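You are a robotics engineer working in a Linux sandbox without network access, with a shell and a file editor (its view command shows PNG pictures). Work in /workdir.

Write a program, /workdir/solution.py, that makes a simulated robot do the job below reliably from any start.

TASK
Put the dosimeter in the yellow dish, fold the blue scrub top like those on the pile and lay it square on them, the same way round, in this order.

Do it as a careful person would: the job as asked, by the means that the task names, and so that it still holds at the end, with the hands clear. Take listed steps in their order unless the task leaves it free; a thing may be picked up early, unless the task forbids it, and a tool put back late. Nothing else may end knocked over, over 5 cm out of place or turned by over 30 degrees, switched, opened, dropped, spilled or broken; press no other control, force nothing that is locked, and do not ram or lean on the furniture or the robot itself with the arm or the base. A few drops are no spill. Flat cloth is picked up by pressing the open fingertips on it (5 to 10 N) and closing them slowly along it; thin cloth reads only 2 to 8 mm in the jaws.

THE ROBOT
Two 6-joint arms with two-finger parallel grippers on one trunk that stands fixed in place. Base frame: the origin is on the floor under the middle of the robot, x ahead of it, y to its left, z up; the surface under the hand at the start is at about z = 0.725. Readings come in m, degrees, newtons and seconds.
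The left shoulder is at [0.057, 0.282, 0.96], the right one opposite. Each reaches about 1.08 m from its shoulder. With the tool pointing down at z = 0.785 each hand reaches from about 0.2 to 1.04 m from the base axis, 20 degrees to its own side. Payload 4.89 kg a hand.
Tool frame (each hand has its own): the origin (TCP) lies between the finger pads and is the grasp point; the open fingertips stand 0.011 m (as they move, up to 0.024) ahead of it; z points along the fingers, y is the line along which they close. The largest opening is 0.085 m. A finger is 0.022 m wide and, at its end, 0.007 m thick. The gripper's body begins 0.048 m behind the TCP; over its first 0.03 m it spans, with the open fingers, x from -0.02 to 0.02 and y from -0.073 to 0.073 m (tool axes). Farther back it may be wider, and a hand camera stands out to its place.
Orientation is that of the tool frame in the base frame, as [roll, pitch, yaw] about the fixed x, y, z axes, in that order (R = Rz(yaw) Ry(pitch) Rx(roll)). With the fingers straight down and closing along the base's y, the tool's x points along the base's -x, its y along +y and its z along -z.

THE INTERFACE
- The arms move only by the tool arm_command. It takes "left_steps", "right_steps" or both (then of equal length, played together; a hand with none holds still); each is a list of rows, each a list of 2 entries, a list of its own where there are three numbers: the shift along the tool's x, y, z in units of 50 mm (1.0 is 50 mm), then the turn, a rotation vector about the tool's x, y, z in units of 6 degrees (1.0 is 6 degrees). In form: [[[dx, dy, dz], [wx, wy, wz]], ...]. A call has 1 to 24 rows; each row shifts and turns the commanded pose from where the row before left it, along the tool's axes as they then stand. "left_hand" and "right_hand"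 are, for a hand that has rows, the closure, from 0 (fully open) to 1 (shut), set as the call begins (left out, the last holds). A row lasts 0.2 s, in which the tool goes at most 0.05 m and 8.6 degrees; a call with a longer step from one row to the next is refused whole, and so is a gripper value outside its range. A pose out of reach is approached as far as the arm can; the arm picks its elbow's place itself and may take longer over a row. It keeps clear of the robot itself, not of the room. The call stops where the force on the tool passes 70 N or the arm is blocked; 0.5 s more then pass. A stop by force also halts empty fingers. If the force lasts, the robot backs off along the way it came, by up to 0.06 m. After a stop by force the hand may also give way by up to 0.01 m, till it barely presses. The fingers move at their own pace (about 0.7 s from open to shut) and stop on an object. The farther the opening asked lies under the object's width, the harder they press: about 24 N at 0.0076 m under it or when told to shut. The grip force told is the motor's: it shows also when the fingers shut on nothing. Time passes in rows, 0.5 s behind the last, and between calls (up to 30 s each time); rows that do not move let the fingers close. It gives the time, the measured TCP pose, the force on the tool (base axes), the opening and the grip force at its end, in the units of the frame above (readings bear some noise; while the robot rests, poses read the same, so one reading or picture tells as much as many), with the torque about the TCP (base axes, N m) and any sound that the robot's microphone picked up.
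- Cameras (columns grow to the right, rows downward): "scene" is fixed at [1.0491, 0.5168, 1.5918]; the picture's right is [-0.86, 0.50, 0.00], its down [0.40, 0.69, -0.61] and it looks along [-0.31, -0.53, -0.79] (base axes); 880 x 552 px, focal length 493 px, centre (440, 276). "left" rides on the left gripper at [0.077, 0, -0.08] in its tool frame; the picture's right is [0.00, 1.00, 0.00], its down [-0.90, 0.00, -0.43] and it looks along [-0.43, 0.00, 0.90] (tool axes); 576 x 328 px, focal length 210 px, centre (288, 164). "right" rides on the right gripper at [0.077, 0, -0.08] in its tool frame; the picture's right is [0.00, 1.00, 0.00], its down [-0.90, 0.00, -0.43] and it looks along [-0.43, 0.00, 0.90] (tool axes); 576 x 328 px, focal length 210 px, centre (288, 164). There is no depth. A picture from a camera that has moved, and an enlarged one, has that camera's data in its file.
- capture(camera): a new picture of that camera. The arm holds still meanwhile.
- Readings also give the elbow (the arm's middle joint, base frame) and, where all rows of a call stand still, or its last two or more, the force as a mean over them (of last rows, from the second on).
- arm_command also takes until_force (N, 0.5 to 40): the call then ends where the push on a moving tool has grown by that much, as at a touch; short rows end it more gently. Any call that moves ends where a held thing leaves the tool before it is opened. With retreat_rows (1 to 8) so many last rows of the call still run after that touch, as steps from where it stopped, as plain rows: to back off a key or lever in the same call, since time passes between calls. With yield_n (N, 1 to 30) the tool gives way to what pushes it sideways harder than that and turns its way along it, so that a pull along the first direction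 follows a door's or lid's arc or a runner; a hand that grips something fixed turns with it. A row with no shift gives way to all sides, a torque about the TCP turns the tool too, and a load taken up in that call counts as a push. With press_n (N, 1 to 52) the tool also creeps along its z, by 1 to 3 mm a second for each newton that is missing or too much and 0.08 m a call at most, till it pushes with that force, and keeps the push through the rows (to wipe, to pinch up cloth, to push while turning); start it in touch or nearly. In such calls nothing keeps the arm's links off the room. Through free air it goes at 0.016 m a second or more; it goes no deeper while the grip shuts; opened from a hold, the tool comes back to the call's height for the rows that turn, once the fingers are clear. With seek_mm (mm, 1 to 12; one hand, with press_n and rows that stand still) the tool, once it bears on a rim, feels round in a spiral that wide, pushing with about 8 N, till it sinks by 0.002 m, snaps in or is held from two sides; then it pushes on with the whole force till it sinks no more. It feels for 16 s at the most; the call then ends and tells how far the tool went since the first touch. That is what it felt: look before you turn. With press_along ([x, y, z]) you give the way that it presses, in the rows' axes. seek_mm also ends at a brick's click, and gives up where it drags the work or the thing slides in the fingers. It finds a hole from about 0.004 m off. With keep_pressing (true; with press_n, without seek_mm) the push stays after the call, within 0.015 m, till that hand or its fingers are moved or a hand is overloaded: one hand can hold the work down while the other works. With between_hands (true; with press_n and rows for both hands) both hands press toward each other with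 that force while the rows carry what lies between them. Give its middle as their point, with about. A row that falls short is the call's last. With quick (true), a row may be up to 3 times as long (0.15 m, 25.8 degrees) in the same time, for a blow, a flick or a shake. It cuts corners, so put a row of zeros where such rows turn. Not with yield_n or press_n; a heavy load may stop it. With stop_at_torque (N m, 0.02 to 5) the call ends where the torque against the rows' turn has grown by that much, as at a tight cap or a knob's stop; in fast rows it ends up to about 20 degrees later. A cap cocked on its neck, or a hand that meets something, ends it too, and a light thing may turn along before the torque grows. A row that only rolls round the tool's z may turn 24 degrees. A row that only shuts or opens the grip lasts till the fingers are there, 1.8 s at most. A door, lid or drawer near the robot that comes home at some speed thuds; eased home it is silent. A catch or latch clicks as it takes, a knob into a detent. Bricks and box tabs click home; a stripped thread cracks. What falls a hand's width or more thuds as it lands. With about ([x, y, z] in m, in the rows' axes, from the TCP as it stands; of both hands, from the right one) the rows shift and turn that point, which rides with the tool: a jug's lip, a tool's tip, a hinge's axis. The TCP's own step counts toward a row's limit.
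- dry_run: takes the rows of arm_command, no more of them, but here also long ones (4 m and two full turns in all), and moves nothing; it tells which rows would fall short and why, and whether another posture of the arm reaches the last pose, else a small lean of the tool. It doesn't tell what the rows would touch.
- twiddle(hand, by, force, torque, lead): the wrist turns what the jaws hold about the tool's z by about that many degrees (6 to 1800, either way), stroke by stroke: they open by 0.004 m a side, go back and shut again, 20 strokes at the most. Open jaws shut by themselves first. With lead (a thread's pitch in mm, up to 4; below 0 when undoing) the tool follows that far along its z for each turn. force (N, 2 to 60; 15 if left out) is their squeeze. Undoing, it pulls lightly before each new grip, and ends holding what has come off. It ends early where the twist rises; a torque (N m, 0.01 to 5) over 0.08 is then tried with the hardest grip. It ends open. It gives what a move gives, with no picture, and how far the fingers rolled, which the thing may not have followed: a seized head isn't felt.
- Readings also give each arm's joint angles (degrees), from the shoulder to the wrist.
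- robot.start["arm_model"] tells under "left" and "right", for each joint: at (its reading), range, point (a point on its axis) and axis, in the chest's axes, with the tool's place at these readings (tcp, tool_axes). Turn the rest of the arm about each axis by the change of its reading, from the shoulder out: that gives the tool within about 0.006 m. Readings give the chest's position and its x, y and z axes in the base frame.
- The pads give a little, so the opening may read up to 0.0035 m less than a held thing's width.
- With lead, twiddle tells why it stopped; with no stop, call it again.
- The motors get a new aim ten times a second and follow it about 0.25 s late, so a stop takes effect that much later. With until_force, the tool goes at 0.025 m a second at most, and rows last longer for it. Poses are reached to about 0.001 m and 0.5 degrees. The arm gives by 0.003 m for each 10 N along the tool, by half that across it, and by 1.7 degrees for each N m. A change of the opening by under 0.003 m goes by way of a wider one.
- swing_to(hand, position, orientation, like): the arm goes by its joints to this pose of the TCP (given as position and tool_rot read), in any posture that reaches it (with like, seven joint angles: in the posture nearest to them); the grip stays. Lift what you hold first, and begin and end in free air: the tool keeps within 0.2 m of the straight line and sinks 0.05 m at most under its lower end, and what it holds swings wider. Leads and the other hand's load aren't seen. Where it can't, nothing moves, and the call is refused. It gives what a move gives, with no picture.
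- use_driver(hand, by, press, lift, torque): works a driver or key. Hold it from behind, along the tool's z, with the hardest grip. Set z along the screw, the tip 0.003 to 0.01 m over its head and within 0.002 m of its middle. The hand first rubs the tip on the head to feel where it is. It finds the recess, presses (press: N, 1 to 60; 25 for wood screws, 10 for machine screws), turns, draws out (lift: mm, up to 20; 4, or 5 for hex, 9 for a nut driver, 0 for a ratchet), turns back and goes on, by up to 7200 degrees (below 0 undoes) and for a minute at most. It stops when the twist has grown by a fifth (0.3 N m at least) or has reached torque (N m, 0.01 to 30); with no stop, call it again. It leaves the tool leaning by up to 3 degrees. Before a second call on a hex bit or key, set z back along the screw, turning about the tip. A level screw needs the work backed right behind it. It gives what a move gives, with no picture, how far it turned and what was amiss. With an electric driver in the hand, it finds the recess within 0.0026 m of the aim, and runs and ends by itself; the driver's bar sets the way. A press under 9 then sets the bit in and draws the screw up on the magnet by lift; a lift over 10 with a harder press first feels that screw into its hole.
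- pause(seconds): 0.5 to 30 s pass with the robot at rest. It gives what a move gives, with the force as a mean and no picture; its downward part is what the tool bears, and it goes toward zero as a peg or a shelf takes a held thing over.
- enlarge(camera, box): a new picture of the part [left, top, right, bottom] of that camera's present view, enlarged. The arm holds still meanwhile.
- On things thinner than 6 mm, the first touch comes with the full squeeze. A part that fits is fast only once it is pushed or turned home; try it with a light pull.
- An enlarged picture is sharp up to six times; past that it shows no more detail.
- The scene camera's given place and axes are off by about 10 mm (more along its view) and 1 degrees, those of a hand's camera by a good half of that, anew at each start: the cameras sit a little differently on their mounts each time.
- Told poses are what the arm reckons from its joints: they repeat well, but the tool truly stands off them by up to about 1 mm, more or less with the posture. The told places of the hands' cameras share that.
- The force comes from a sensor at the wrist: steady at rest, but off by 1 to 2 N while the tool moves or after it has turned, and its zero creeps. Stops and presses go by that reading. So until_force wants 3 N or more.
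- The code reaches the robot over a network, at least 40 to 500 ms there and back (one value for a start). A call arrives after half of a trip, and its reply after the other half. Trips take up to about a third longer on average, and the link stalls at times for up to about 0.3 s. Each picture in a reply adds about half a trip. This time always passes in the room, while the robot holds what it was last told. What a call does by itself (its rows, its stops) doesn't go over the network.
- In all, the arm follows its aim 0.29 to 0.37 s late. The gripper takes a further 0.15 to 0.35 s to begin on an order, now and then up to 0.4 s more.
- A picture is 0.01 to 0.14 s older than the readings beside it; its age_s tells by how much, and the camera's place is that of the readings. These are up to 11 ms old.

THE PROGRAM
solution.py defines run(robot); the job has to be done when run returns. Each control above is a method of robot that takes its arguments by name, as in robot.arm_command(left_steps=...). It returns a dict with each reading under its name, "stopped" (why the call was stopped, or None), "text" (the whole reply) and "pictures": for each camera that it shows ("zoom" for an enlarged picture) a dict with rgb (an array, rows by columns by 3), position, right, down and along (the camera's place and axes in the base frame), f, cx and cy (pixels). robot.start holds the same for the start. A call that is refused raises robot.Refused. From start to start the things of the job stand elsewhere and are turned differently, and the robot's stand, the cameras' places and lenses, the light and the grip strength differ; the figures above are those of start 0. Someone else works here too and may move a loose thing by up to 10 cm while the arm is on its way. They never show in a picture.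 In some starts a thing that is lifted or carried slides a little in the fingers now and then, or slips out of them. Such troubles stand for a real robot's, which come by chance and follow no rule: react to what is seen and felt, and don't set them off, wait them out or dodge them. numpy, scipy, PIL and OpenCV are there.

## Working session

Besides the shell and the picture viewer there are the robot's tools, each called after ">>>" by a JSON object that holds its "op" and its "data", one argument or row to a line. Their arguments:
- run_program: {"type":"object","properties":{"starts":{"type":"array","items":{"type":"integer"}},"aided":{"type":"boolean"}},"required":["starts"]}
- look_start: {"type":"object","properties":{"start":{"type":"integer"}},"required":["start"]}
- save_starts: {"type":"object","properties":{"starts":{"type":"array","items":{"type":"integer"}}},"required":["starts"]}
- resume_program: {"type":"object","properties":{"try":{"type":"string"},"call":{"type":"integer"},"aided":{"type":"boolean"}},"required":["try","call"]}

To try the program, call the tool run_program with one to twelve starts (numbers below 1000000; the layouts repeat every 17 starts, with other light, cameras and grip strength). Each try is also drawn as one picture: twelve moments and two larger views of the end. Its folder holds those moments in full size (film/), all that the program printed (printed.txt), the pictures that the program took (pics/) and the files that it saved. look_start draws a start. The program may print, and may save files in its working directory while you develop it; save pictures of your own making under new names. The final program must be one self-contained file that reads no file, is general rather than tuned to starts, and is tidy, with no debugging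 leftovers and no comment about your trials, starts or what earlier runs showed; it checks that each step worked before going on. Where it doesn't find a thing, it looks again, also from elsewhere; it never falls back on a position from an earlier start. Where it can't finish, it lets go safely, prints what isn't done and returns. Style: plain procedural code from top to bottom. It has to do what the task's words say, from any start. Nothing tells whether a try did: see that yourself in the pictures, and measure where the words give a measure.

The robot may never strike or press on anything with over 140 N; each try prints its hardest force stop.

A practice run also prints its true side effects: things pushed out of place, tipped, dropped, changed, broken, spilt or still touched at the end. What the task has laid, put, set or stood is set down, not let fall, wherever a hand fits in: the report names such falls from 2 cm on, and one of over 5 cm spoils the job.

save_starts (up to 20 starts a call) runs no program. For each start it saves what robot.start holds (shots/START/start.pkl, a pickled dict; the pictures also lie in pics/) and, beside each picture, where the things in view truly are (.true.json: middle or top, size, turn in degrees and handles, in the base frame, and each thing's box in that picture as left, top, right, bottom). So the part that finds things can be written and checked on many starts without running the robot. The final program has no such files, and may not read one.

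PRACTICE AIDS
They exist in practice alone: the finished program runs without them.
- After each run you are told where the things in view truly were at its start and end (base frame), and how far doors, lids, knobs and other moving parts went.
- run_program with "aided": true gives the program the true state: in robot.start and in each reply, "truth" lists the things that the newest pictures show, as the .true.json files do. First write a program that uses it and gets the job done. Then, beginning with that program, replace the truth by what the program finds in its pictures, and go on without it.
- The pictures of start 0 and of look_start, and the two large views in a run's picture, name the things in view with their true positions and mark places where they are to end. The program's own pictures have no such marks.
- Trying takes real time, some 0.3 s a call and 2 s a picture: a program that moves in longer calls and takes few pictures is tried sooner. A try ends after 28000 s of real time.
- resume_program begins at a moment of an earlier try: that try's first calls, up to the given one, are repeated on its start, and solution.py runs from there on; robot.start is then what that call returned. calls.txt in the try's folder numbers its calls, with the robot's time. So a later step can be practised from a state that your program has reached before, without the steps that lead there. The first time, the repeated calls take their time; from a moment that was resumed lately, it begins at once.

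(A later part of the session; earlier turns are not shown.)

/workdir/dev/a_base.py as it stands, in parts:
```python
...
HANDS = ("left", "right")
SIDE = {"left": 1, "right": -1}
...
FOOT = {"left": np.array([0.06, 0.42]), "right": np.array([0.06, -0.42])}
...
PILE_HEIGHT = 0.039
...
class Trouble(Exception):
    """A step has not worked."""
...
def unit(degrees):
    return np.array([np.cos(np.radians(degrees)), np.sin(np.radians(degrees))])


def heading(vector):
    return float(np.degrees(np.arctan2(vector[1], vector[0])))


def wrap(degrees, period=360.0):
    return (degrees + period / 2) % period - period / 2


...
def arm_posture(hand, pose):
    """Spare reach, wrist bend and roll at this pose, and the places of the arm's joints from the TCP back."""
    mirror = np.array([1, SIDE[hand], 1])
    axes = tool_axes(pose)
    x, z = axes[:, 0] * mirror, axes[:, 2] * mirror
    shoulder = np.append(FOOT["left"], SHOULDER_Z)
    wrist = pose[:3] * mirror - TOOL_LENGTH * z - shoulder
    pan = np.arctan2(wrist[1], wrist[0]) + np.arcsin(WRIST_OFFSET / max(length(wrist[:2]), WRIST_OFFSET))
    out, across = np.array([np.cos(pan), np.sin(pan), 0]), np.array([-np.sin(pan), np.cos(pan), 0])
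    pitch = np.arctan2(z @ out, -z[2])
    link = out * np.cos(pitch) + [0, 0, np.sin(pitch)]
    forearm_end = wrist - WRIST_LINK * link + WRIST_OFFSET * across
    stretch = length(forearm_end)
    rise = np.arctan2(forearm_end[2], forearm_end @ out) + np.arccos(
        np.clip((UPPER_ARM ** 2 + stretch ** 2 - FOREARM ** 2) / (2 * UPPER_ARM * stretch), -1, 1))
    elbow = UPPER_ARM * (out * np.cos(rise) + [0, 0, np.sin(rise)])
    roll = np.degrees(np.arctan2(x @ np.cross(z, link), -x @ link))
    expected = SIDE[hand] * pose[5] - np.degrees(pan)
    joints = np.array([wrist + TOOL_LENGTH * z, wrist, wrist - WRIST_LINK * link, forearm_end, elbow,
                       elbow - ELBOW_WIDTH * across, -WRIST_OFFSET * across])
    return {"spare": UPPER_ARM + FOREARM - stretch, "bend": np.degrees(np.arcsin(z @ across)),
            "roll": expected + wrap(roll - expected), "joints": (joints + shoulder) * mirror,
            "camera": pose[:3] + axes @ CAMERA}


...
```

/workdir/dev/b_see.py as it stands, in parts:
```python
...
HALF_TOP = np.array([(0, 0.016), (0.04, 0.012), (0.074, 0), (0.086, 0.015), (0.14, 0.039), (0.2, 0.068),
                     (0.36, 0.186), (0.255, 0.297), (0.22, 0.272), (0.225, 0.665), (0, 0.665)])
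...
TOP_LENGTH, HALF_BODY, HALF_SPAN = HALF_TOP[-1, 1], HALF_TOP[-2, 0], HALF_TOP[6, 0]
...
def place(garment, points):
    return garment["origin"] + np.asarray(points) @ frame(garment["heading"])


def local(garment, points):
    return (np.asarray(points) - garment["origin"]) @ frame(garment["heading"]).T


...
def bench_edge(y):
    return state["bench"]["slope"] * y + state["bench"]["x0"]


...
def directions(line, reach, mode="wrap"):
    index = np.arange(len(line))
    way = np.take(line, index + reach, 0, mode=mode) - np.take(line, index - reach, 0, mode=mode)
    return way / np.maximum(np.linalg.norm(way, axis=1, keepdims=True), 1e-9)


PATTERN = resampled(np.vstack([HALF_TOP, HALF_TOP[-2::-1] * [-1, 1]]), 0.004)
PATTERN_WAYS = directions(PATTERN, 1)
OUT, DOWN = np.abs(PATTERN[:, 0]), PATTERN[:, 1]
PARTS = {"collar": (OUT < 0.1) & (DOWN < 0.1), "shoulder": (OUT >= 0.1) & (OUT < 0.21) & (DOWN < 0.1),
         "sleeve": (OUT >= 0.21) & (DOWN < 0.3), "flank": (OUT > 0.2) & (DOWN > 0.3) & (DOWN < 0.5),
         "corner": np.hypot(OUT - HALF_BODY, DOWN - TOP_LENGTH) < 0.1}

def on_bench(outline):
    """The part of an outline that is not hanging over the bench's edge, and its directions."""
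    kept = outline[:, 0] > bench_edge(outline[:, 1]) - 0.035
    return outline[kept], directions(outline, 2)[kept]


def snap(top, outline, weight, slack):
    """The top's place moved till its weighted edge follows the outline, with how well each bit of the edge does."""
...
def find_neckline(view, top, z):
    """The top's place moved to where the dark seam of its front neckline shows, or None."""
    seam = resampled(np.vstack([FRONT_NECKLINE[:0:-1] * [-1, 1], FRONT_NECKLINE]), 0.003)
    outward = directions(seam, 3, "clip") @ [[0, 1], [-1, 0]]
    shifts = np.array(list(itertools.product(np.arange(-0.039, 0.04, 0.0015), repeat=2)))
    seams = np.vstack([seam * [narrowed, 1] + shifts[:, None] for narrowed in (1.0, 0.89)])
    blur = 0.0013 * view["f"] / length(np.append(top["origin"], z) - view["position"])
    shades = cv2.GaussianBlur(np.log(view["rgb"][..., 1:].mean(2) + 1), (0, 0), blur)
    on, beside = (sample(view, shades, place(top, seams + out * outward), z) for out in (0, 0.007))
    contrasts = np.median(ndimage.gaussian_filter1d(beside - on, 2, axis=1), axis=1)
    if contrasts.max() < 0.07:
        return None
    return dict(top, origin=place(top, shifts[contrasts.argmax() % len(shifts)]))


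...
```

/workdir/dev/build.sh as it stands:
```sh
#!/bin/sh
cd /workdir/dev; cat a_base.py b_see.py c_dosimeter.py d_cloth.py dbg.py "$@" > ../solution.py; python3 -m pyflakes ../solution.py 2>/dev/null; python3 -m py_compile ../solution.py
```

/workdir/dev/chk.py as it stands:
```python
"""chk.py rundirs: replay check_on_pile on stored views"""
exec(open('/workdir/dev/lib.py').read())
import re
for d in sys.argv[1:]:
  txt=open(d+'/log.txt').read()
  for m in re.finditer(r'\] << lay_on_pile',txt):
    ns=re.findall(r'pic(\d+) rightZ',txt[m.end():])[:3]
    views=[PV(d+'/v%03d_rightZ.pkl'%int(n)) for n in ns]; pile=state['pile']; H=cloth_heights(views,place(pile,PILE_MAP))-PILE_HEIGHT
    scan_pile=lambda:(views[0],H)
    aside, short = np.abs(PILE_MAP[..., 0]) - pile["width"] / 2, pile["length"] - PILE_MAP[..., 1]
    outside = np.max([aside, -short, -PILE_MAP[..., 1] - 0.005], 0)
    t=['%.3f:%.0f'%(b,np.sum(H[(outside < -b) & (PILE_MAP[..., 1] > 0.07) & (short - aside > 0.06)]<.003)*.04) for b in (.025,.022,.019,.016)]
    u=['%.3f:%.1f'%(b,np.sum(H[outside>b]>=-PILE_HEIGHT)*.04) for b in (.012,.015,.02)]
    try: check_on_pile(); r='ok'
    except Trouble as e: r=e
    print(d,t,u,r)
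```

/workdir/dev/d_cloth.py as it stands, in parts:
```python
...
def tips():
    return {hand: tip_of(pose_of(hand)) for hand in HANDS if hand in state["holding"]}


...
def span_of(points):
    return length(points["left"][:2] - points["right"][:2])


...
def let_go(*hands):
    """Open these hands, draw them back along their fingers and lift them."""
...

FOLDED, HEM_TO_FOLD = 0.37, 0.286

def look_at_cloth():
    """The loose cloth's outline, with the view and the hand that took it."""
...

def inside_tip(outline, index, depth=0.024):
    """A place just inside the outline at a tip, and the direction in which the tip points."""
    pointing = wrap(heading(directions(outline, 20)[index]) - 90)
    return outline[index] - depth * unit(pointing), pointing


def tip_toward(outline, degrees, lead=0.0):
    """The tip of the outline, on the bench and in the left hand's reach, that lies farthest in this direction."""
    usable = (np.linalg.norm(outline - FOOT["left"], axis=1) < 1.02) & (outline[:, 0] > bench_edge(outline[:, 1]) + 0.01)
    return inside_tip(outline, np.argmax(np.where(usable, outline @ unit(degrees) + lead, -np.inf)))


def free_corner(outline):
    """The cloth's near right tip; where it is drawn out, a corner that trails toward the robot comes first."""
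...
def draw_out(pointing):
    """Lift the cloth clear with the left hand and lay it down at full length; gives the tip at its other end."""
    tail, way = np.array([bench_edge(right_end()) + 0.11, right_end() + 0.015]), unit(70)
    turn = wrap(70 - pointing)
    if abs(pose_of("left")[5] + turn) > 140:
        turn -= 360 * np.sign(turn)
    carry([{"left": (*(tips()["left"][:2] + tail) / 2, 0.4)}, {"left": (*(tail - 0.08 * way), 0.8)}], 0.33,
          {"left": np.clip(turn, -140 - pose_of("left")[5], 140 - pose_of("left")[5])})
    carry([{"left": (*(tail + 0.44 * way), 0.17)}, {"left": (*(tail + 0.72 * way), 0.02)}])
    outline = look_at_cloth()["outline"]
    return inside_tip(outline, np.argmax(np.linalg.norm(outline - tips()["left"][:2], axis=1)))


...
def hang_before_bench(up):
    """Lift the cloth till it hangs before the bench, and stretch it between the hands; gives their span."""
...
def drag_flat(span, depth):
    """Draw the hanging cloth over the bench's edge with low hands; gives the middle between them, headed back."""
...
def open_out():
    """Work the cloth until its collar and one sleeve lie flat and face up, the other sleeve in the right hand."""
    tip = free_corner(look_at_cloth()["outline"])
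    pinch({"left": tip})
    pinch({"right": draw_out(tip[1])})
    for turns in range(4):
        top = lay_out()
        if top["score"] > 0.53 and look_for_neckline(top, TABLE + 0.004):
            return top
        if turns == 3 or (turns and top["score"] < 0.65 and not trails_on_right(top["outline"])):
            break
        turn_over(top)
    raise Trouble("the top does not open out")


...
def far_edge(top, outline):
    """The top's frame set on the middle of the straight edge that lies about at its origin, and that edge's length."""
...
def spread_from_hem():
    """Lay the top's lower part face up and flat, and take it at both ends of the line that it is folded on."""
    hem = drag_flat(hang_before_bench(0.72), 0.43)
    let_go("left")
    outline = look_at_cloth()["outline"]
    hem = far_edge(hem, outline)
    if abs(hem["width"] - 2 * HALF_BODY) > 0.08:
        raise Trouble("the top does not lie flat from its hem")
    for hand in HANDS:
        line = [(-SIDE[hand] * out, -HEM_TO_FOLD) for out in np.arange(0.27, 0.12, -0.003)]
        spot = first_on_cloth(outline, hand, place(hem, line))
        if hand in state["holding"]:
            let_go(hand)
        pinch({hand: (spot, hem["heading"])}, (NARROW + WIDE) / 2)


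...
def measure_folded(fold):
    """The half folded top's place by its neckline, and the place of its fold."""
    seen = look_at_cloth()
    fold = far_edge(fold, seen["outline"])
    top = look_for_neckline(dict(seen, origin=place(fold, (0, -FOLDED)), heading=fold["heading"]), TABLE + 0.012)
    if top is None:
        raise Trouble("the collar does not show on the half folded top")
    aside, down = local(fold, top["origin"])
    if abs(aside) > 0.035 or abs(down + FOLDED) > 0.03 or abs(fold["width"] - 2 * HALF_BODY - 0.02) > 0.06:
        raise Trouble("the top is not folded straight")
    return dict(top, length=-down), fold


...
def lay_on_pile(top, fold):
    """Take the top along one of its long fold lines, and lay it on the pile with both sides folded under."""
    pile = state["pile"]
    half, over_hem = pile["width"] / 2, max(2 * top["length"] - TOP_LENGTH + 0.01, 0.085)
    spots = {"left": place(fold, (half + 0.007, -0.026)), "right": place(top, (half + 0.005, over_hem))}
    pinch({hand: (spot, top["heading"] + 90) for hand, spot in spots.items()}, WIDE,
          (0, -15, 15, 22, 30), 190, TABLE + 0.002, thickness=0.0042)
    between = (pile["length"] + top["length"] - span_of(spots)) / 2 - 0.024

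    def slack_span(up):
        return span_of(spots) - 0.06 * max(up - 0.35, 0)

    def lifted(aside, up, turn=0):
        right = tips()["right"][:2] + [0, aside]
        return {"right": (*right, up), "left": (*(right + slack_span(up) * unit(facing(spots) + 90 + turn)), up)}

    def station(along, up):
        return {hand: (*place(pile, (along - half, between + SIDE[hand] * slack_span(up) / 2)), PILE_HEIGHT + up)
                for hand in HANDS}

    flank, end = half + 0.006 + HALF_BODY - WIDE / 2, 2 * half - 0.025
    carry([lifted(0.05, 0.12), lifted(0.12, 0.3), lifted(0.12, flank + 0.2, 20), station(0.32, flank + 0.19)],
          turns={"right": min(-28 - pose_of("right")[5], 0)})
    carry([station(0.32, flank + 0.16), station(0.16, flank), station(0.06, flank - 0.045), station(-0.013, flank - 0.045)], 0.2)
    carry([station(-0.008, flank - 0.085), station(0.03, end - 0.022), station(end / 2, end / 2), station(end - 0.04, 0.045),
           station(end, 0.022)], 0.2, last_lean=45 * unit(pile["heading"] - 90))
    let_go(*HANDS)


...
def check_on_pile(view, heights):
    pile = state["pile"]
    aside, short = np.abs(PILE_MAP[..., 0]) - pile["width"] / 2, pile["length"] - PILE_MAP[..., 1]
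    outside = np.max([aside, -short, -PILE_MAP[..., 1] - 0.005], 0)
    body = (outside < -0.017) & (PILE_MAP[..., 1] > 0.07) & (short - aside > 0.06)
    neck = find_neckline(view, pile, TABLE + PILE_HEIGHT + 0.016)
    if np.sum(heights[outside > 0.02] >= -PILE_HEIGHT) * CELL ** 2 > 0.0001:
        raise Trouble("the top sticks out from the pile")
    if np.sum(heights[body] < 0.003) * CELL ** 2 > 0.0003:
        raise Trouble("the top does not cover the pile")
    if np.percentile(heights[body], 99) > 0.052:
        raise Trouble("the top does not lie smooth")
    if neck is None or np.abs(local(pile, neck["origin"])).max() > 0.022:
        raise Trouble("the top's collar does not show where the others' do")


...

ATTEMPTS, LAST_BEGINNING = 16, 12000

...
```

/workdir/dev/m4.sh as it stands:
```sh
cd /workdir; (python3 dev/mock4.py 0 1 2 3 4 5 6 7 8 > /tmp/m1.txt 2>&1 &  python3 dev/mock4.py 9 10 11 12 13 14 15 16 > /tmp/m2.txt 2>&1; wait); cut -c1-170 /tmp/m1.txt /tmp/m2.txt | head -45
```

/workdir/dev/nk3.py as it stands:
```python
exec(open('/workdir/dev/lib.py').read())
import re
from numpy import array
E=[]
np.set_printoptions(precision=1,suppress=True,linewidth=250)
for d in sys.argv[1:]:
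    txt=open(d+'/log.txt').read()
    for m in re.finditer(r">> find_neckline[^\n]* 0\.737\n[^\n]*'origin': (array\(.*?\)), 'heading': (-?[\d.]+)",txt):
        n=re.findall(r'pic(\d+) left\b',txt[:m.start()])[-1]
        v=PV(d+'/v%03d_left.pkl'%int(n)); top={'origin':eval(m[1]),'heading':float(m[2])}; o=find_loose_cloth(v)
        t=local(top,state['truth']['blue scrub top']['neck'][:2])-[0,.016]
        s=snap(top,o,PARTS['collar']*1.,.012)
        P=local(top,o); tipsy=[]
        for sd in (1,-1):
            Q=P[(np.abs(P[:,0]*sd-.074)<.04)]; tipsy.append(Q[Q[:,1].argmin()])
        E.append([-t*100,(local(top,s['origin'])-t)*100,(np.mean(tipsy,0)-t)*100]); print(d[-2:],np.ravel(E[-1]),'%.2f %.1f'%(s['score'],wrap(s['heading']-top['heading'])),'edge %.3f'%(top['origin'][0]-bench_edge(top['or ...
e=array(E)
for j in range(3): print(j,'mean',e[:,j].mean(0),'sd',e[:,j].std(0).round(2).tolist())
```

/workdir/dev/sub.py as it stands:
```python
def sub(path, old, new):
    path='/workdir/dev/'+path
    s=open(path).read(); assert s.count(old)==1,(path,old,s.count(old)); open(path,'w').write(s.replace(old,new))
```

```bash
cd /workdir/dev; python3 - <<'E'
from sub import sub
sub('a_base.py','np.degrees(np.arcsin(z @ across)),','np.degrees(np.arcsin(np.clip(z @ across, -1, 1))),')
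sub('b_see.py','''    contrasts = np.median(ndimage.gaussian_filter1d(beside - on, 2, axis=1), axis=1)
    if contrasts.max() < 0.07:''','''    faint = np.where(np.abs(beside - on) < 0.35, beside - on, 0)
    contrasts = np.median(ndimage.gaussian_filter1d(faint, 2, axis=1), axis=1)
    if contrasts.max() < 0.075:''')
sub('d_cloth.py','top["score"] > 0.53','top["score"] > 0.48')
sub('d_cloth.py','''    outline = look_at_cloth()["outline"]
    return inside_tip(outline, np.argmax(np.linalg.norm(outline - tips()["left"][:2], axis=1)))
''','''    return tip_toward(look_at_cloth()["outline"], -77)
''')
sub('d_cloth.py','''def inside_tip(outline, index, depth=0.024):
    """A place just inside the outline at a tip, and the direction in which the tip points."""
    pointing = wrap(heading(directions(outline, 20)[index]) - 90)
    return outline[index] - depth * unit(pointing), pointing


def tip_toward(outline, degrees, lead=0.0):
    """The tip of the outline, on the bench and in the left hand's reach, that lies farthest in this direction."""
    usable = (np.linalg.norm(outline - FOOT["left"], axis=1) < 1.02) & (outline[:, 0] > bench_edge(outline[:, 1]) + 0.01)
    return inside_tip(outline, np.argmax(np.where(usable, outline @ unit(degrees) + lead, -np.inf)))
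''','''def tip_toward(outline, degrees, lead=0.0):
    """A place just inside the outline's farthest usable tip in this direction, and the way that tip points."""
    usable = (np.linalg.norm(outline - FOOT["left"], axis=1) < 1.02) & (outline[:, 0] > bench_edge(outline[:, 1]) + 0.01)
    index = np.argmax(np.where(usable, outline @ unit(degrees) + lead, -np.inf))
    pointing = wrap(heading(directions(outline, 20)[index]) - 90)
    return outline[index] - 0.024 * unit(pointing), pointing
''')
sub('d_cloth.py','FOLDED, HEM_TO_FOLD = 0.37, 0.286','FOLDED, HEM_TO_FOLD = 0.372, {"left": 0.267, "right": 0.279}')
sub('d_cloth.py','''    hem = drag_flat(hang_before_bench(0.72), 0.43)
    let_go("left")
    outline = look_at_cloth()["outline"]
    hem = far_edge(hem, outline)
    if abs(hem["width"] - 2 * HALF_BODY) > 0.08:
        raise Trouble("the top does not lie flat from its hem")
''','''    held = drag_flat(hang_before_bench(0.72), 0.43)
    let_go("left")
    outline = look_at_cloth()["outline"]
    seen = far_edge(held, outline)
    if abs(seen["width"] - 2 * HALF_BODY) > 0.08:
        raise Trouble("the top does not lie flat from its hem")
    hem = {name: (held[name] + seen[name]) / 2 for name in held}
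''')
sub('d_cloth.py','-HEM_TO_FOLD) for out','-HEM_TO_FOLD[hand]) for out')
sub('d_cloth.py','''    """The half folded top's place by its neckline, and the place of its fold."""''','''    """The half folded top's place by its collar, and the place of its fold."""''')
sub('d_cloth.py','''    aside, down = local(fold, top["origin"])
    if abs(aside) > 0.035 or abs(down + FOLDED) > 0.03 or abs(fold["width"] - 2 * HALF_BODY - 0.02) > 0.06:
        raise Trouble("the top is not folded straight")
    return dict(top, length=-down), fold
''','''    collar = snap(top, seen["outline"], 1.0 * PARTS["collar"], 0.012)["origin"]
    aside, down = local(fold, collar)
    if abs(aside) > 0.035 or abs(down + FOLDED) > 0.021 or abs(fold["width"] - 2 * HALF_BODY - 0.02) > 0.06:
        raise Trouble("the top is not folded straight")
    return {"origin": collar, "heading": fold["heading"], "length": -down}, fold
''')
sub('d_cloth.py','''- span_of(spots)) / 2 - 0.024
''','''- span_of(spots)) / 2 - 0.014
''')
sub('d_cloth.py','''        return {hand: (*place(pile, (along - half, between + SIDE[hand] * slack_span(up) / 2)), PILE_HEIGHT + up)
                for hand in HANDS}
''','''        downs = {hand: between - 0.03 * along + SIDE[hand] * slack_span(up) / 2 for hand in HANDS}
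        return {hand: (*place(pile, (along - half, down)), PILE_HEIGHT + up) for hand, down in downs.items()}
''')
sub('chk.py',"""re.finditer(r'\\] << lay_on_pile',txt):
    ns=re.findall(r'pic(\\d+) rightZ',txt[m.end():])[:3]""","""re.finditer(r'\\] >> check_on_pile',txt):
    ns=re.findall(r'pic(\\d+) rightZ',txt[:m.end()])[-3:] if 'pat_smooth' in txt else re.findall(r'pic(\\d+) rightZ',txt[m.end():])[:3]""")
sub('chk.py',"check_on_pile();","check_on_pile(views[0],H);")
sub('chk.py',"(.012,.015,.02)","(.012,.015,.018,.02)")
E
grep -n "PARTS\|HALF_SPAN\|inside_tip\|PATTERN_WAYS" [a-d]_*.py | cut -c1-110; cd ..; python3 dev/chk.py runs/0{19,20}_start* | tr -d "'" | cut -c6-170
```

```text
b_see.py:12:TOP_LENGTH, HALF_BODY, HALF_SPAN = HALF_TOP[-1, 1], HALF_TOP[-2, 0], HALF_TOP[6, 0]
b_see.py:150:PATTERN_WAYS = directions(PATTERN, 1)
b_see.py:152:PARTS = {"collar": (OUT < 0.1) & (DOWN < 0.1), "shoulder": (OUT >= 0.1) & (OUT < 0.21) & (DOWN < 
b_see.py:170:        alike = np.sum(PATTERN_WAYS @ frame(top["heading"]) * ways[nearest], 1)
b_see.py:184:    weight = np.select([PARTS["collar"], PATTERN[:, 0] > 0, DOWN < 0.3], [2.0, 0.0, 1.3], 0.4)
b_see.py:187:        found, own = np.nonzero(ways @ (PATTERN_WAYS @ frame(degrees)).T > 0.96)
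d_cloth.py:322:    collar = snap(top, seen["outline"], 1.0 * PARTS["collar"], 0.012)["origin"]
019_start51 [0.025:0, 0.022:0, 0.019:2, 0.016:3] [0.012:26.2, 0.015:14.7, 0.018:10.2, 0.020:6.4] the top sticks out from the pile
019_start51 [0.025:0, 0.022:0, 0.019:0, 0.016:0] [0.012:0.2, 0.015:0.0, 0.018:0.0, 0.020:0.0] ok
019_start51 [0.025:0, 0.022:0, 0.019:0, 0.016:0] [0.012:1.4, 0.015:0.0, 0.018:0.0, 0.020:0.0] the tops collar does not show where the others do
019_start52 [0.025:0, 0.022:0, 0.019:0, 0.016:0] [0.012:3.2, 0.015:0.0, 0.018:0.0, 0.020:0.0] ok
019_start52 [0.025:0, 0.022:0, 0.019:0, 0.016:0] [0.012:2.7, 0.015:0.0, 0.018:0.0, 0.020:0.0] ok
019_start53 [0.025:0, 0.022:0, 0.019:0, 0.016:0] [0.012:0.0, 0.015:0.0, 0.018:0.0, 0.020:0.0] ok
019_start53 [0.025:0, 0.022:0, 0.019:0, 0.016:0] [0.012:0.0, 0.015:0.0, 0.018:0.0, 0.020:0.0] ok
019_start54 [0.025:0, 0.022:1, 0.019:2, 0.016:2] [0.012:0.0, 0.015:0.0, 0.018:0.0, 0.020:0.0] ok
019_start54 [0.025:0, 0.022:0, 0.019:1, 0.016:2] [0.012:0.0, 0.015:0.0, 0.018:0.0, 0.020:0.0] ok
019_start55 [0.025:0, 0.022:0, 0.019:0, 0.016:0] [0.012:0.0, 0.015:0.0, 0.018:0.0, 0.020:0.0] ok
019_start55 [0.025:0, 0.022:0, 0.019:0, 0.016:0] [0.012:0.0, 0.015:0.0, 0.018:0.0, 0.020:0.0] ok
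019_start56 [0.025:0, 0.022:0, 0.019:0, 0.016:0] [0.012:0.1, 0.015:0.0, 0.018:0.0, 0.020:0.0] ok
019_start56 [0.025:0, 0.022:0, 0.019:0, 0.016:0] [0.012:0.2, 0.015:0.0, 0.018:0.0, 0.020:0.0] ok
019_start58 [0.025:0, 0.022:0, 0.019:1, 0.016:3] [0.012:0.0, 0.015:0.0, 0.018:0.0, 0.020:0.0] the top does not lie smooth
019_start58 [0.025:1, 0.022:1, 0.019:2, 0.016:2] [0.012:0.0, 0.015:0.0, 0.018:0.0, 0.020:0.0] the top does not lie smooth
019_start59 [0.025:0, 0.022:0, 0.019:0, 0.016:0] [0.012:0.0, 0.015:0.0, 0.018:0.0, 0.020:0.0] ok
019_start59 [0.025:0, 0.022:0, 0.019:0, 0.016:0] [0.012:0.0, 0.015:0.0, 0.018:0.0, 0.020:0.0] ok
019_start60 [0.025:0, 0.022:0, 0.019:0, 0.016:1] [0.012:0.0, 0.015:0.0, 0.018:0.0, 0.020:0.0] the top does not lie smooth
019_start60 [0.025:0, 0.022:0, 0.019:0, 0.016:1] [0.012:0.0, 0.015:0.0, 0.018:0.0, 0.020:0.0] ok
019_start60 [0.025:0, 0.022:0, 0.019:0, 0.016:0] [0.012:0.0, 0.015:0.0, 0.018:0.0, 0.020:0.0] ok
019_start61 [0.025:1, 0.022:1, 0.019:1, 0.016:1] [0.012:0.2, 0.015:0.0, 0.018:0.0, 0.020:0.0] the top does not lie smooth
019_start65 [0.025:0, 0.022:0, 0.019:0, 0.016:0] [0.012:3.9, 0.015:1.9, 0.018:1.3, 0.020:0.7] the top does not lie smooth
020_start69 [0.025:0, 0.022:0, 0.019:0, 0.016:0] [0.012:0.0, 0.015:0.0, 0.018:0.0, 0.020:0.0] ok
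020_start74 [0.025:0, 0.022:0, 0.019:0, 0.016:1] [0.012:0.0, 0.015:0.0, 0.018:0.0, 0.020:0.0] the tops collar does not show where the others do
020_start74 [0.025:0, 0.022:0, 0.019:0, 0.016:0] [0.012:6.0, 0.015:0.4, 0.018:0.0, 0.020:0.0] ok
020_start75 [0.025:0, 0.022:0, 0.019:0, 0.016:2] [0.012:0.0, 0.015:0.0, 0.018:0.0, 0.020:0.0] ok
020_start77 [0.025:1, 0.022:1, 0.019:2, 0.016:2] [0.012:1.1, 0.015:0.0, 0.018:0.0, 0.020:0.0] ok
020_start78 [0.025:0, 0.022:0, 0.019:0, 0.016:0] [0.012:0.0, 0.015:0.0, 0.018:0.0, 0.020:0.0] ok
020_start80 [0.025:0, 0.022:0, 0.019:0, 0.016:0] [0.012:0.0, 0.015:0.0, 0.018:0.0, 0.020:0.0] ok
020_start81 [0.025:0, 0.022:0, 0.019:0, 0.016:0] [0.012:0.0, 0.015:0.0, 0.018:0.0, 0.020:0.0] ok
020_start82 [0.025:0, 0.022:0, 0.019:1, 0.016:2] [0.012:0.0, 0.015:0.0, 0.018:0.0, 0.020:0.0] ok
020_start83 [0.025:0, 0.022:0, 0.019:0, 0.016:0] [0.012:0.0, 0.015:0.0, 0.018:0.0, 0.020:0.0] ok
020_start84 [0.025:0, 0.022:0, 0.019:0, 0.016:0] [0.012:0.0, 0.015:0.0, 0.018:0.0, 0.020:0.0] ok
```

```bash
cd /workdir/dev; python3 - <<'E'
from sub import sub
sub('b_see.py','TOP_LENGTH, HALF_BODY, HALF_SPAN = HALF_TOP[-1, 1], HALF_TOP[-2, 0], HALF_TOP[6, 0]','HALF_BODY, TOP_LENGTH = HALF_TOP[-2]')
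s=open('b_see.py').read(); i=s.index('OUT, DOWN = '); j=s.index('\n\n\ndef on_bench')
open('b_see.py','w').write(s[:i]+'COLLAR = np.abs(PATTERN).max(1) < 0.1'+s[j:])
sub('b_see.py','[PARTS["collar"], PATTERN[:, 0] > 0, DOWN < 0.3]','[COLLAR, PATTERN[:, 0] > 0, PATTERN[:, 1] < 0.3]')
sub('d_cloth.py','1.0 * PARTS["collar"]','COLLAR')
sub('d_cloth.py','heights[outside > 0.02]','heights[outside > 0.016]')
sub('d_cloth.py','99) > 0.052','99) > 0.046')
sub('d_cloth.py','.max() > 0.022:','.max() > 0.027:')
sub('d_cloth.py','ATTEMPTS, LAST_BEGINNING = 16, 12000','ATTEMPTS = 18\nLAST_BEGINNING = 18000  # seconds after which the folding is not begun anew')
E
cd ..; sh dev/build.sh; sh dev/m4.sh | grep -c "down"; cat /tmp/m1.txt /tmp/m2.txt | grep -B1 -E "FAIL|UNREACH" | cut -c1-200;  python3 dev/mock2.py 4 2>&1 | tail -2 | cut -c1-200; ls runs/020_start69 | grep -v pkl | head; ls runs/020_start69/pics | head -8; head -5 runs/020_start69/calls.txt; cat runs/020_start69/pics/$(ls runs/020_start69/pics | grep json | sed -n 9p) | head -c 900
```

```text
17
The scrub top does not lie neatly folded on the pile: the right hand cannot reach [0.83 0.33 0.72].
 t 1136.4
calls.txt
film
film.png
log.txt
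pics
printed.txt
solution.py
000_left.json
000_left.png
000_right.json
000_right.png
000_scene.json
000_scene.png
002_right.json
002_right.png
1 1.5 s arm_command
2 1.6 s capture
3 2.6 s arm_command
4 2.6 s capture
5 4.9 s arm_command
{"position": [0.5388, 0.1663, 1.0612], "right": [-0.8309, 0.5563, 0.0037], "down": [0.5032, 0.7486, 0.4317], "along": [0.2374, 0.3606, -0.902], "f": 209.6, "cx": 288.0, "cy": 164.0, "age_s": 0.041}
```

```bash
cd /workdir; sed -i "s/PARTS\['collar'\]\*1\./COLLAR/" dev/nk3.py; python3 dev/nk3.py runs/020_start* | tail -3; cd dev; cat a_base.py b_see.py c_dosimeter.py d_cloth.py > ../solution.py; cp ../solution.py final1.txt; cd ..; python3 -m py_compile solution.py; python3 - <<'E'
import ast,re
s=open('/workdir/solution.py').read(); t=ast.parse(s)
names=[n.name for n in t.body if isinstance(n,(ast.FunctionDef,ast.ClassDef))]+[x.id for n in t.body if isinstance(n,ast.Assign) for tt in n.targets for x in ast.walk(tt) if isinstance(x,ast.Name)]
print([n for n in names if len(re.findall(r'\b%s\b'%n,s))<2], max(map(len,s.split('\n'))), s.count('\n'))
import builtins
defined=set(names)|set(dir(builtins))|{a.asname or a.name for n in t.body if isinstance(n,(ast.Import,ast.ImportFrom)) for a in n.names}
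for f in t.body:
    if isinstance(f,ast.FunctionDef):
        loc={x.id for x in ast.walk(f) if isinstance(x,ast.Name) and isinstance(x.ctx,ast.Store)}|{x.arg for x in ast.walk(f) if isinstance(x,ast.arg)}|{x.name for x in ast.walk(f) if isinstance(x,(ast.FunctionDef,ast.ExceptHandler))}
        u={x.id for x in ast.walk(f) if isinstance(x,ast.Name) and isinstance(x.ctx,ast.Load)}-loc-defined
        if u: print(f.name,u)
E
```

```text
0 mean [-0.6 -0.7] sd [0.6, 0.78]
1 mean [-0.1 -0. ] sd [0.16, 0.09]
2 mean [-0.1 -0.1] sd [0.17, 0.15]
['run'] 129 1242
```

>>> {"op": "run_program", "data": {
  "starts": [113,103,111,107,109,102,104,105,106,108,110,112]
}}

```text
start 113: the program ran to its end; ended at 411 s after 196 calls; force stops 0; side effects: none; picture: runs/021_start113/film.png
truly, at the start (base frame, m): dosimeter middle [0.885, 0.078, 0.733], turned 139.0 degrees; dosimeter dish top [0.787, -0.469, 0.729], turned -99.0 degrees; blue scrub top middle [0.876, 0.345, 0.764], its own corners (two of the hem, then the upper outer ends) [[0.745, 0.362, 0.727], [0.827, 0.354, 0.727], [0.878, 0.276, 0.726], [0.773, 0.447, 0.726]], the middle of its top edge [0.997, 0.362, 0.727], 14% lying open
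truly, at the end (base frame, m): dosimeter middle [0.788, -0.468, 0.737], turned 104.0 degrees; dosimeter dish top [0.787, -0.469, 0.729], turned -99.0 degrees; blue scrub top middle [0.869, -0.19, 0.775], its own corners (two of the hem, then the upper outer ends) [[1.028, -0.103, 0.769], [1.004, -0.212, 0.766], [0.913, -0.118, 0.765], [0.933, -0.198, 0.769]], the middle of its top edge [1.041, -0.195, 0.766], 28% lying open
The dosimeter is in the dish, and the scrub top lies folded on the pile.

start 103: the program ran to its end; ended at 308 s after 167 calls; force stops 0; side effects: none; picture: runs/021_start103/film.png
truly, at the start (base frame, m): dosimeter middle [0.769, 0.104, 0.733], turned 138.0 degrees; dosimeter dish top [0.819, -0.467, 0.729], turned -87.0 degrees; blue scrub top middle [0.869, 0.298, 0.764], its own corners (two of the hem, then the upper outer ends) [[0.744, 0.341, 0.727], [0.823, 0.317, 0.727], [0.856, 0.23, 0.726], [0.788, 0.419, 0.726]], the middle of its top edge [0.99, 0.289, 0.727], 14% lying open; folded blue scrub top middle [0.854, -0.203, 0.754], turned -88.0 degrees; folded blue scrub top middle [0.86, -0.198, 0.734], turned -91.0 degrees
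truly, at the end (base frame, m): dosimeter middle [0.819, -0.467, 0.737], turned 98.0 degrees; dosimeter dish top [0.819, -0.467, 0.729], turned -87.0 degrees; blue scrub top middle [0.841, -0.208, 0.775], its own corners (two of the hem, then the upper outer ends) [[0.998, -0.172, 0.765], [1.006, -0.246, 0.766], [0.895, -0.148, 0.765], [0.883, -0.236, 0.77]], the middle of its top edge [1.012, -0.21, 0.772], 27% lying open
The dosimeter is in the dish, and the scrub top lies folded on the pile.

start 111: the program ran to its end; ended at 331 s after 183 calls; force stops 0; side effects: none; picture: runs/021_start111/film.png
truly, at the start (base frame, m): dosimeter middle [0.644, -0.092, 0.733], turned 65.0 degrees; dosimeter dish top [0.66, -0.578, 0.729], turned -56.0 degrees; blue scrub top middle [0.893, 0.21, 0.764], its own corners (two of the hem, then the upper outer ends) [[0.771, 0.26, 0.727], [0.848, 0.232, 0.727], [0.877, 0.143, 0.726], [0.82, 0.335, 0.726]], the middle of its top edge [1.014, 0.194, 0.727], 14% lying open
truly, at the end (base frame, m): dosimeter middle [0.66, -0.577, 0.737], turned 21.0 degrees; dosimeter dish top [0.66, -0.578, 0.729], turned -56.0 degrees; blue scrub top middle [0.895, -0.299, 0.775], its own corners (two of the hem, then the upper outer ends) [[1.027, -0.295, 0.766], [1.048, -0.388, 0.766], [0.963, -0.237, 0.765], [0.942, -0.32, 0.78]], the middle of its top edge [1.07, -0.33, 0.766], 27% lying open
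The dosimeter is in the dish, and the scrub top lies folded on the pile.

start 107: the program ran to its end; ended at 2159 s after 836 calls; force stops 0; side effects: none; picture: runs/021_start107/film.png
truly, at the start (base frame, m): dosimeter middle [0.744, 0.053, 0.733], turned 151.0 degrees; dosimeter dish top [0.778, -0.438, 0.729], turned -76.0 degrees; blue scrub top middle [0.879, 0.447, 0.764], its own corners (two of the hem, then the upper outer ends) [[0.747, 0.452, 0.727], [0.829, 0.452, 0.727], [0.887, 0.378, 0.726], [0.767, 0.54, 0.726]], the middle of its top edge [0.998, 0.474, 0.727], 14% lying open
truly, at the end (base frame, m): dosimeter middle [0.78, -0.438, 0.737], turned 115.0 degrees; dosimeter dish top [0.778, -0.438, 0.729], turned -76.0 degrees; blue scrub top middle [0.922, 0.306, 0.734], its own corners (two of the hem, then the upper outer ends) [[0.617, 0.056, 0.727], [0.603, 0.499, 0.739], [1.128, 0.546, 0.726], [0.952, 0.02, 0.726]], the middle of its top edge [1.028, 0.373, 0.731], 66% lying open
Folding anew, since the top is not folded straight.
Folding anew, since the left hand has no hold on the cloth.
Folding anew, since the top does not open out.
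Folding anew, since the top does not open out.
Folding anew, since the left hand has no hold on the cloth.
Folding anew, since the top is not folded straight.
Folding anew, since the left hand has no hold on the cloth.
Folding anew, since the top does not open out.
Folding anew, since the top does not open out.
Folding anew, since the top does not open out.
Folding anew, since the left hand has no hold on the cloth.
Folding anew, since the top does not open out.
The scrub top does not lie neatly folded on the pile: the top does not open out.

start 109: the program ran to its end; ended at 415 s after 212 calls; force stops 0; side effects: none; picture: runs/021_start109/film.png
truly, at the start (base frame, m): dosimeter middle [0.713, -0.181, 0.733], turned -144.0 degrees; dosimeter dish top [0.761, -0.737, 0.729], turned -102.0 degrees; blue scrub top middle [0.86, 0.034, 0.764], its own corners (two of the hem, then the upper outer ends) [[0.731, 0.061, 0.727], [0.812, 0.047, 0.727], [0.856, -0.035, 0.726], [0.765, 0.144, 0.726]], the middle of its top edge [0.981, 0.04, 0.727], 14% lying open; folded blue scrub top middle [0.822, -0.468, 0.754], turned -95.0 degrees; folded blue scrub top middle [0.827, -0.471, 0.734], turned -98.0 degrees
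truly, at the end (base frame, m): dosimeter middle [0.761, -0.736, 0.737], turned 172.0 degrees; dosimeter dish top [0.761, -0.737, 0.729], turned -102.0 degrees; blue scrub top middle [0.804, -0.473, 0.775], its own corners (two of the hem, then the upper outer ends) [[0.964, -0.436, 0.766], [0.933, -0.512, 0.766], [0.872, -0.417, 0.765], [0.85, -0.521, 0.774]], the middle of its top edge [0.984, -0.481, 0.766], 28% lying open
The dosimeter is in the dish, and the scrub top lies folded on the pile.

start 102: the program ran to its end; ended at 330 s after 171 calls; force stops 0; side effects: none; picture: runs/021_start102/film.png
truly, at the start (base frame, m): dosimeter middle [0.78, 0.084, 0.733], turned -70.0 degrees; dosimeter dish top [0.823, -0.502, 0.729], turned -117.0 degrees; blue scrub top middle [0.915, 0.372, 0.764], its own corners (two of the hem, then the upper outer ends) [[0.805, 0.446, 0.727], [0.875, 0.402, 0.727], [0.886, 0.309, 0.726], [0.868, 0.509, 0.726]], the middle of its top edge [1.03, 0.333, 0.727], 14% lying open; folded blue scrub top middle [0.847, -0.222, 0.754], turned -86.0 degrees; folded blue scrub top middle [0.851, -0.215, 0.734], turned -88.0 degrees
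truly, at the end (base frame, m): dosimeter middle [0.823, -0.501, 0.737], turned -111.0 degrees; dosimeter dish top [0.823, -0.502, 0.729], turned -117.0 degrees; blue scrub top middle [0.827, -0.227, 0.775], its own corners (two of the hem, then the upper outer ends) [[0.969, -0.188, 0.766], [0.982, -0.264, 0.766], [0.881, -0.165, 0.765], [0.875, -0.25, 0.772]], the middle of its top edge [1.005, -0.215, 0.766], 28% lying open
The dosimeter is in the dish, and the scrub top lies folded on the pile.

start 104: the program ran to its end; ended at 349 s after 171 calls; force stops 0; side effects: none; picture: runs/021_start104/film.png
truly, at the start (base frame, m): dosimeter middle [0.772, 0.157, 0.733], turned -120.0 degrees; dosimeter dish top [0.765, -0.341, 0.729], turned -106.0 degrees; blue scrub top middle [0.78, 0.382, 0.764], its own corners (two of the hem, then the upper outer ends) [[0.681, 0.47, 0.727], [0.745, 0.417, 0.727], [0.742, 0.324, 0.726], [0.752, 0.524, 0.726]], the middle of its top edge [0.888, 0.327, 0.727], 14% lying open; folded blue scrub top middle [0.815, -0.097, 0.754], turned -87.0 degrees; folded blue scrub top middle [0.819, -0.09, 0.734], turned -89.0 degrees; yellow dish middle [0.765, -0.341, 0.736], turned -106.0 degrees
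truly, at the end (base frame, m): dosimeter middle [0.764, -0.34, 0.737], turned -153.0 degrees; dosimeter dish top [0.765, -0.341, 0.729], turned -106.0 degrees; blue scrub top middle [0.788, -0.096, 0.776], its own corners (two of the hem, then the upper outer ends) [[0.935, -0.042, 0.776], [0.923, -0.131, 0.766], [0.838, -0.018, 0.765], [0.837, -0.113, 0.774]], the middle of its top edge [0.964, -0.103, 0.766], 27% lying open
The dosimeter is in the dish, and the scrub top lies folded on the pile.

start 105: the program ran to its end; ended at 304 s after 155 calls; force stops 0; side effects: none; picture: runs/021_start105/film.png
truly, at the start (base frame, m): dosimeter middle [0.783, -0.059, 0.733], turned 4.0 degrees; dosimeter dish top [0.789, -0.549, 0.729], turned -114.0 degrees; blue scrub top middle [0.799, 0.213, 0.764], its own corners (two of the hem, then the upper outer ends) [[0.705, 0.307, 0.727], [0.765, 0.251, 0.727], [0.757, 0.158, 0.726], [0.78, 0.357, 0.726]], the middle of its top edge [0.903, 0.152, 0.727], 14% lying open; folded blue scrub top middle [0.82, -0.289, 0.754], turned -92.0 degrees; folded blue scrub top middle [0.825, -0.288, 0.734], turned -94.0 degrees
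truly, at the end (base frame, m): dosimeter middle [0.79, -0.547, 0.737], turned -32.0 degrees; dosimeter dish top [0.789, -0.549, 0.729], turned -114.0 degrees; blue scrub top middle [0.788, -0.294, 0.776], its own corners (two of the hem, then the upper outer ends) [[0.961, -0.201, 0.766], [0.887, -0.28, 0.774], [0.831, -0.232, 0.765], [0.854, -0.312, 0.778]], the middle of its top edge [0.974, -0.307, 0.766], 28% lying open
The dosimeter is in the dish, and the scrub top lies folded on the pile.

start 106: the program ran to its end; ended at 324 s after 167 calls; force stops 0; side effects: none; picture: runs/021_start106/film.png
truly, at the start (base frame, m): dosimeter middle [0.672, 0.161, 0.733], turned -41.0 degrees; dosimeter dish top [0.657, -0.351, 0.729], turned -74.0 degrees; blue scrub top middle [0.86, 0.448, 0.764], its own corners (two of the hem, then the upper outer ends) [[0.731, 0.475, 0.727], [0.812, 0.461, 0.727], [0.856, 0.378, 0.726], [0.766, 0.558, 0.726]], the middle of its top edge [0.982, 0.453, 0.727], 14% lying open; folded blue scrub top middle [0.786, -0.095, 0.754], turned -92.0 degrees; folded blue scrub top middle [0.791, -0.095, 0.734], turned -95.0 degrees; yellow dish middle [0.657, -0.351, 0.736], turned -74.0 degrees
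truly, at the end (base frame, m): dosimeter middle [0.657, -0.351, 0.737], turned -78.0 degrees; dosimeter dish top [0.657, -0.351, 0.729], turned -74.0 degrees; blue scrub top middle [0.766, -0.087, 0.775], its own corners (two of the hem, then the upper outer ends) [[0.919, -0.065, 0.766], [0.921, -0.142, 0.766], [0.822, -0.016, 0.765], [0.811, -0.13, 0.773]], the middle of its top edge [0.93, -0.112, 0.766], 27% lying open; yellow dish middle [0.657, -0.351, 0.736], turned -74.0 degrees
The dosimeter is in the dish, and the scrub top lies folded on the pile.

start 108: the program ran to its end; ended at 1612 s after 737 calls; force stops 0; side effects: none; picture: runs/021_start108/film.png
truly, at the start (base frame, m): dosimeter middle [0.836, 0.045, 0.733], turned -170.0 degrees; dosimeter dish top [0.808, -0.513, 0.729], turned -64.0 degrees; blue scrub top middle [0.901, 0.31, 0.764], its own corners (two of the hem, then the upper outer ends) [[0.8, 0.394, 0.727], [0.865, 0.344, 0.727], [0.865, 0.25, 0.726], [0.869, 0.451, 0.726]], the middle of its top edge [1.011, 0.258, 0.727], 14% lying open; folded blue scrub top middle [0.877, -0.247, 0.754], turned -92.0 degrees; folded blue scrub top middle [0.882, -0.247, 0.734], turned -95.0 degrees
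truly, at the end (base frame, m): dosimeter middle [0.806, -0.513, 0.737], turned 153.0 degrees; dosimeter dish top [0.808, -0.513, 0.729], turned -64.0 degrees; blue scrub top middle [0.843, -0.265, 0.775], its own corners (two of the hem, then the upper outer ends) [[1.02, -0.184, 0.766], [0.958, -0.294, 0.766], [0.911, -0.217, 0.765], [0.908, -0.284, 0.774]], the middle of its top edge [1.024, -0.287, 0.766], 29% lying open
Folding anew, since the right hand has no hold on the cloth.
Folding anew, since the top does not open out.
Folding anew, since the top sticks out from the pile.
Folding anew, since the top does not open out.
Folding anew, since the top does not open out.
Folding anew, since the top does not open out.
Folding anew, since the top does not open out.
The dosimeter is in the dish, and the scrub top lies folded on the pile.

start 110: the program ran to its end; ended at 329 s after 179 calls; force stops 0; side effects: none; picture: runs/021_start110/film.png
truly, at the start (base frame, m): dosimeter middle [0.675, 0.074, 0.733], turned 89.0 degrees; dosimeter dish top [0.697, -0.382, 0.729], turned -93.0 degrees; blue scrub top middle [0.892, 0.46, 0.764], its own corners (two of the hem, then the upper outer ends) [[0.768, 0.506, 0.727], [0.846, 0.48, 0.727], [0.877, 0.392, 0.726], [0.814, 0.583, 0.726]], the middle of its top edge [1.013, 0.448, 0.727], 14% lying open; folded blue scrub top middle [0.793, -0.143, 0.754], turned -89.0 degrees; folded blue scrub top middle [0.798, -0.138, 0.734], turned -91.0 degrees; yellow dish middle [0.697, -0.382, 0.736], turned -93.0 degrees
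truly, at the end (base frame, m): dosimeter middle [0.696, -0.381, 0.737], turned 54.0 degrees; dosimeter dish top [0.697, -0.382, 0.729], turned -93.0 degrees; blue scrub top middle [0.768, -0.141, 0.775], its own corners (two of the hem, then the upper outer ends) [[0.904, -0.108, 0.766], [0.914, -0.182, 0.766], [0.819, -0.073, 0.765], [0.825, -0.145, 0.783]], the middle of its top edge [0.949, -0.147, 0.766], 29% lying open
The dosimeter is in the dish, and the scrub top lies folded on the pile.

start 112: the program ran to its end; ended at 357 s after 171 calls; force stops 0; side effects: none; picture: runs/021_start112/film.png
truly, at the start (base frame, m): dosimeter middle [0.849, 0.108, 0.733], turned 136.0 degrees; dosimeter dish top [0.808, -0.393, 0.729], turned -107.0 degrees; blue scrub top middle [0.853, 0.39, 0.764], its own corners (two of the hem, then the upper outer ends) [[0.741, 0.462, 0.727], [0.812, 0.419, 0.727], [0.824, 0.327, 0.726], [0.804, 0.527, 0.726]], the middle of its top edge [0.968, 0.352, 0.727], 14% lying open
truly, at the end (base frame, m): dosimeter middle [0.808, -0.392, 0.737], turned 100.0 degrees; dosimeter dish top [0.808, -0.393, 0.729], turned -107.0 degrees; blue scrub top middle [0.841, -0.152, 0.776], its own corners (two of the hem, then the upper outer ends) [[0.986, -0.106, 0.765], [1.014, -0.199, 0.766], [0.898, -0.08, 0.765], [0.888, -0.181, 0.778]], the middle of its top edge [1.013, -0.151, 0.769], 27% lying open
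The dosimeter is in the dish, and the scrub top lies folded on the pile.
```

```bash
cd /workdir; cmp solution.py dev/final1.txt && echo same; ls runs/021_start103; ls runs/021_start103/pics | grep png | tr '\n' ' '; cat dev/vis.py | head -30; cat runs/021_start103/pics/$(ls runs/021_start103/pics | grep zoom.json | tail -1); ls dev/*.json; grep -n "LAY" dev/mock2.py | head -3
```

```text
same
calls.txt
film
film.png
pics
printed.txt
solution.py
000_left.png 000_right.png 000_scene.png 002_right.png 004_right.png 007_left.png 009_left.png 010_zoom.png 012_left.png 013_zoom.png 016_left.png 017_zoom.png 019_left.png 020_zoom.png 023_left.png 024_zoom.png 026_left.png 027_zoom.png 029_right.png 032_right.png 033_zoom.png 035_right.png 036_zoom.png 039_right.png 040_zoom.png 042_right.png 043_zoom.png 045_right.png 046_zoom.png 049_right.png 050_zoom.png 052_right.png 054_left.png 057_right.png 059_right.png 060_right.png 062_right.png 074_right.png 075_right.png 077_right.png 080_left.png 093_right.png 109_left.png 110_zoom.png 124_left.png 138_left.png 159_right.png 161_left.png 162_zoom.png 177_right.png 178_zoom.png 180_right.png 181_zoom.png 183_right.png 184_zoom.png 190_right.png 191_zoom.png 193_right.png 194_zoom.png 196_right.png 197_zoom.png import pickle, json, numpy as np, cv2
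def proj(p,P):
    d=np.asarray(P,float)-np.asarray(p['position']); z=d@np.asarray(p['along'])
    return np.stack([p['cx']+p['f']*(d@np.asarray(p['right']))/z, p['cy']+p['f']*(d@np.asarray(p['down']))/z],-1), z
def ortho(p,z=0.725,x0=0.4,x1=1.5,y0=-0.9,y1=1.2,res=0.003):
    xs=np.arange(x1,x0,-res); ys=np.arange(y1,y0,-res)
    X,Y=np.meshgrid(xs,ys,indexing='ij')
    uv,d=proj(p,np.stack([X,Y,np.full_like(X,z)],-1))
    uv[d<0.02]=-10
    return cv2.remap(p['rgb'],(uv[...,0]-.5).astype('f4'),(uv[...,1]-.5).astype('f4'),cv2.INTER_LINEAR)
def grid(im,x0=0.4,x1=1.5,y0=-0.9,y1=1.2,res=0.003,step=0.1):
    o=im.copy()
    for x in np.arange(np.ceil(x0/step)*step,x1,step):
        r=int(round((x1-x)/res)); cv2.line(o,(0,r),(o.shape[1],r),(255,255,0),1)
    for y in np.arange(np.ceil(y0/step)*step,y1,step):
        c=int(round((y1-y)/res)); cv2.line(o,(c,0),(c,o.shape[0]),(255,255,0),1)
    o=cv2.addWeighted(o,0.25,im,0.75,0)
    for x in np.arange(np.ceil(x0/step)*step,x1,step):
        r=int(round((x1-x)/res)); cv2.putText(o,'%.1f'%x,(0,r),0,0.35,(255,0,0),1)
    for y in np.arange(np.ceil(y0/step)*step,y1,step):
        c=int(round((y1-y)/res)); cv2.putText(o,'%.1f'%y,(c-8,10),0,0.35,(255,0,0),1)
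    return o
def load(path):
    p=json.load(open(path.replace('.png','.json'))); p['rgb']=cv2.imread(path)[...,::-1].copy()
    for k in ('position','right','down','along'): p[k]=np.array(p[k])
    return p
def save(path,im): cv2.imwrite(path,im[...,::-1] if im.ndim==3 else im)
{"position": [0.6442, -0.3013, 1.2389], "right": [0.0021, 0.9993, 0.0359], "down": [0.9043, -0.0172, 0.4266], "along": [0.427, 0.0314, -0.9037], "f": 345.5, "cx": 239.4, "cy": 176.4, "age_s": 0.026}dev/layouts.json
6:LAY=json.load(open('/workdir/dev/layouts.json'))
9:        super().__init__(m,st); s.l=LAY[str(st)]; s.dos=np.array(s.l['dos'][:2]); s.held=None
```

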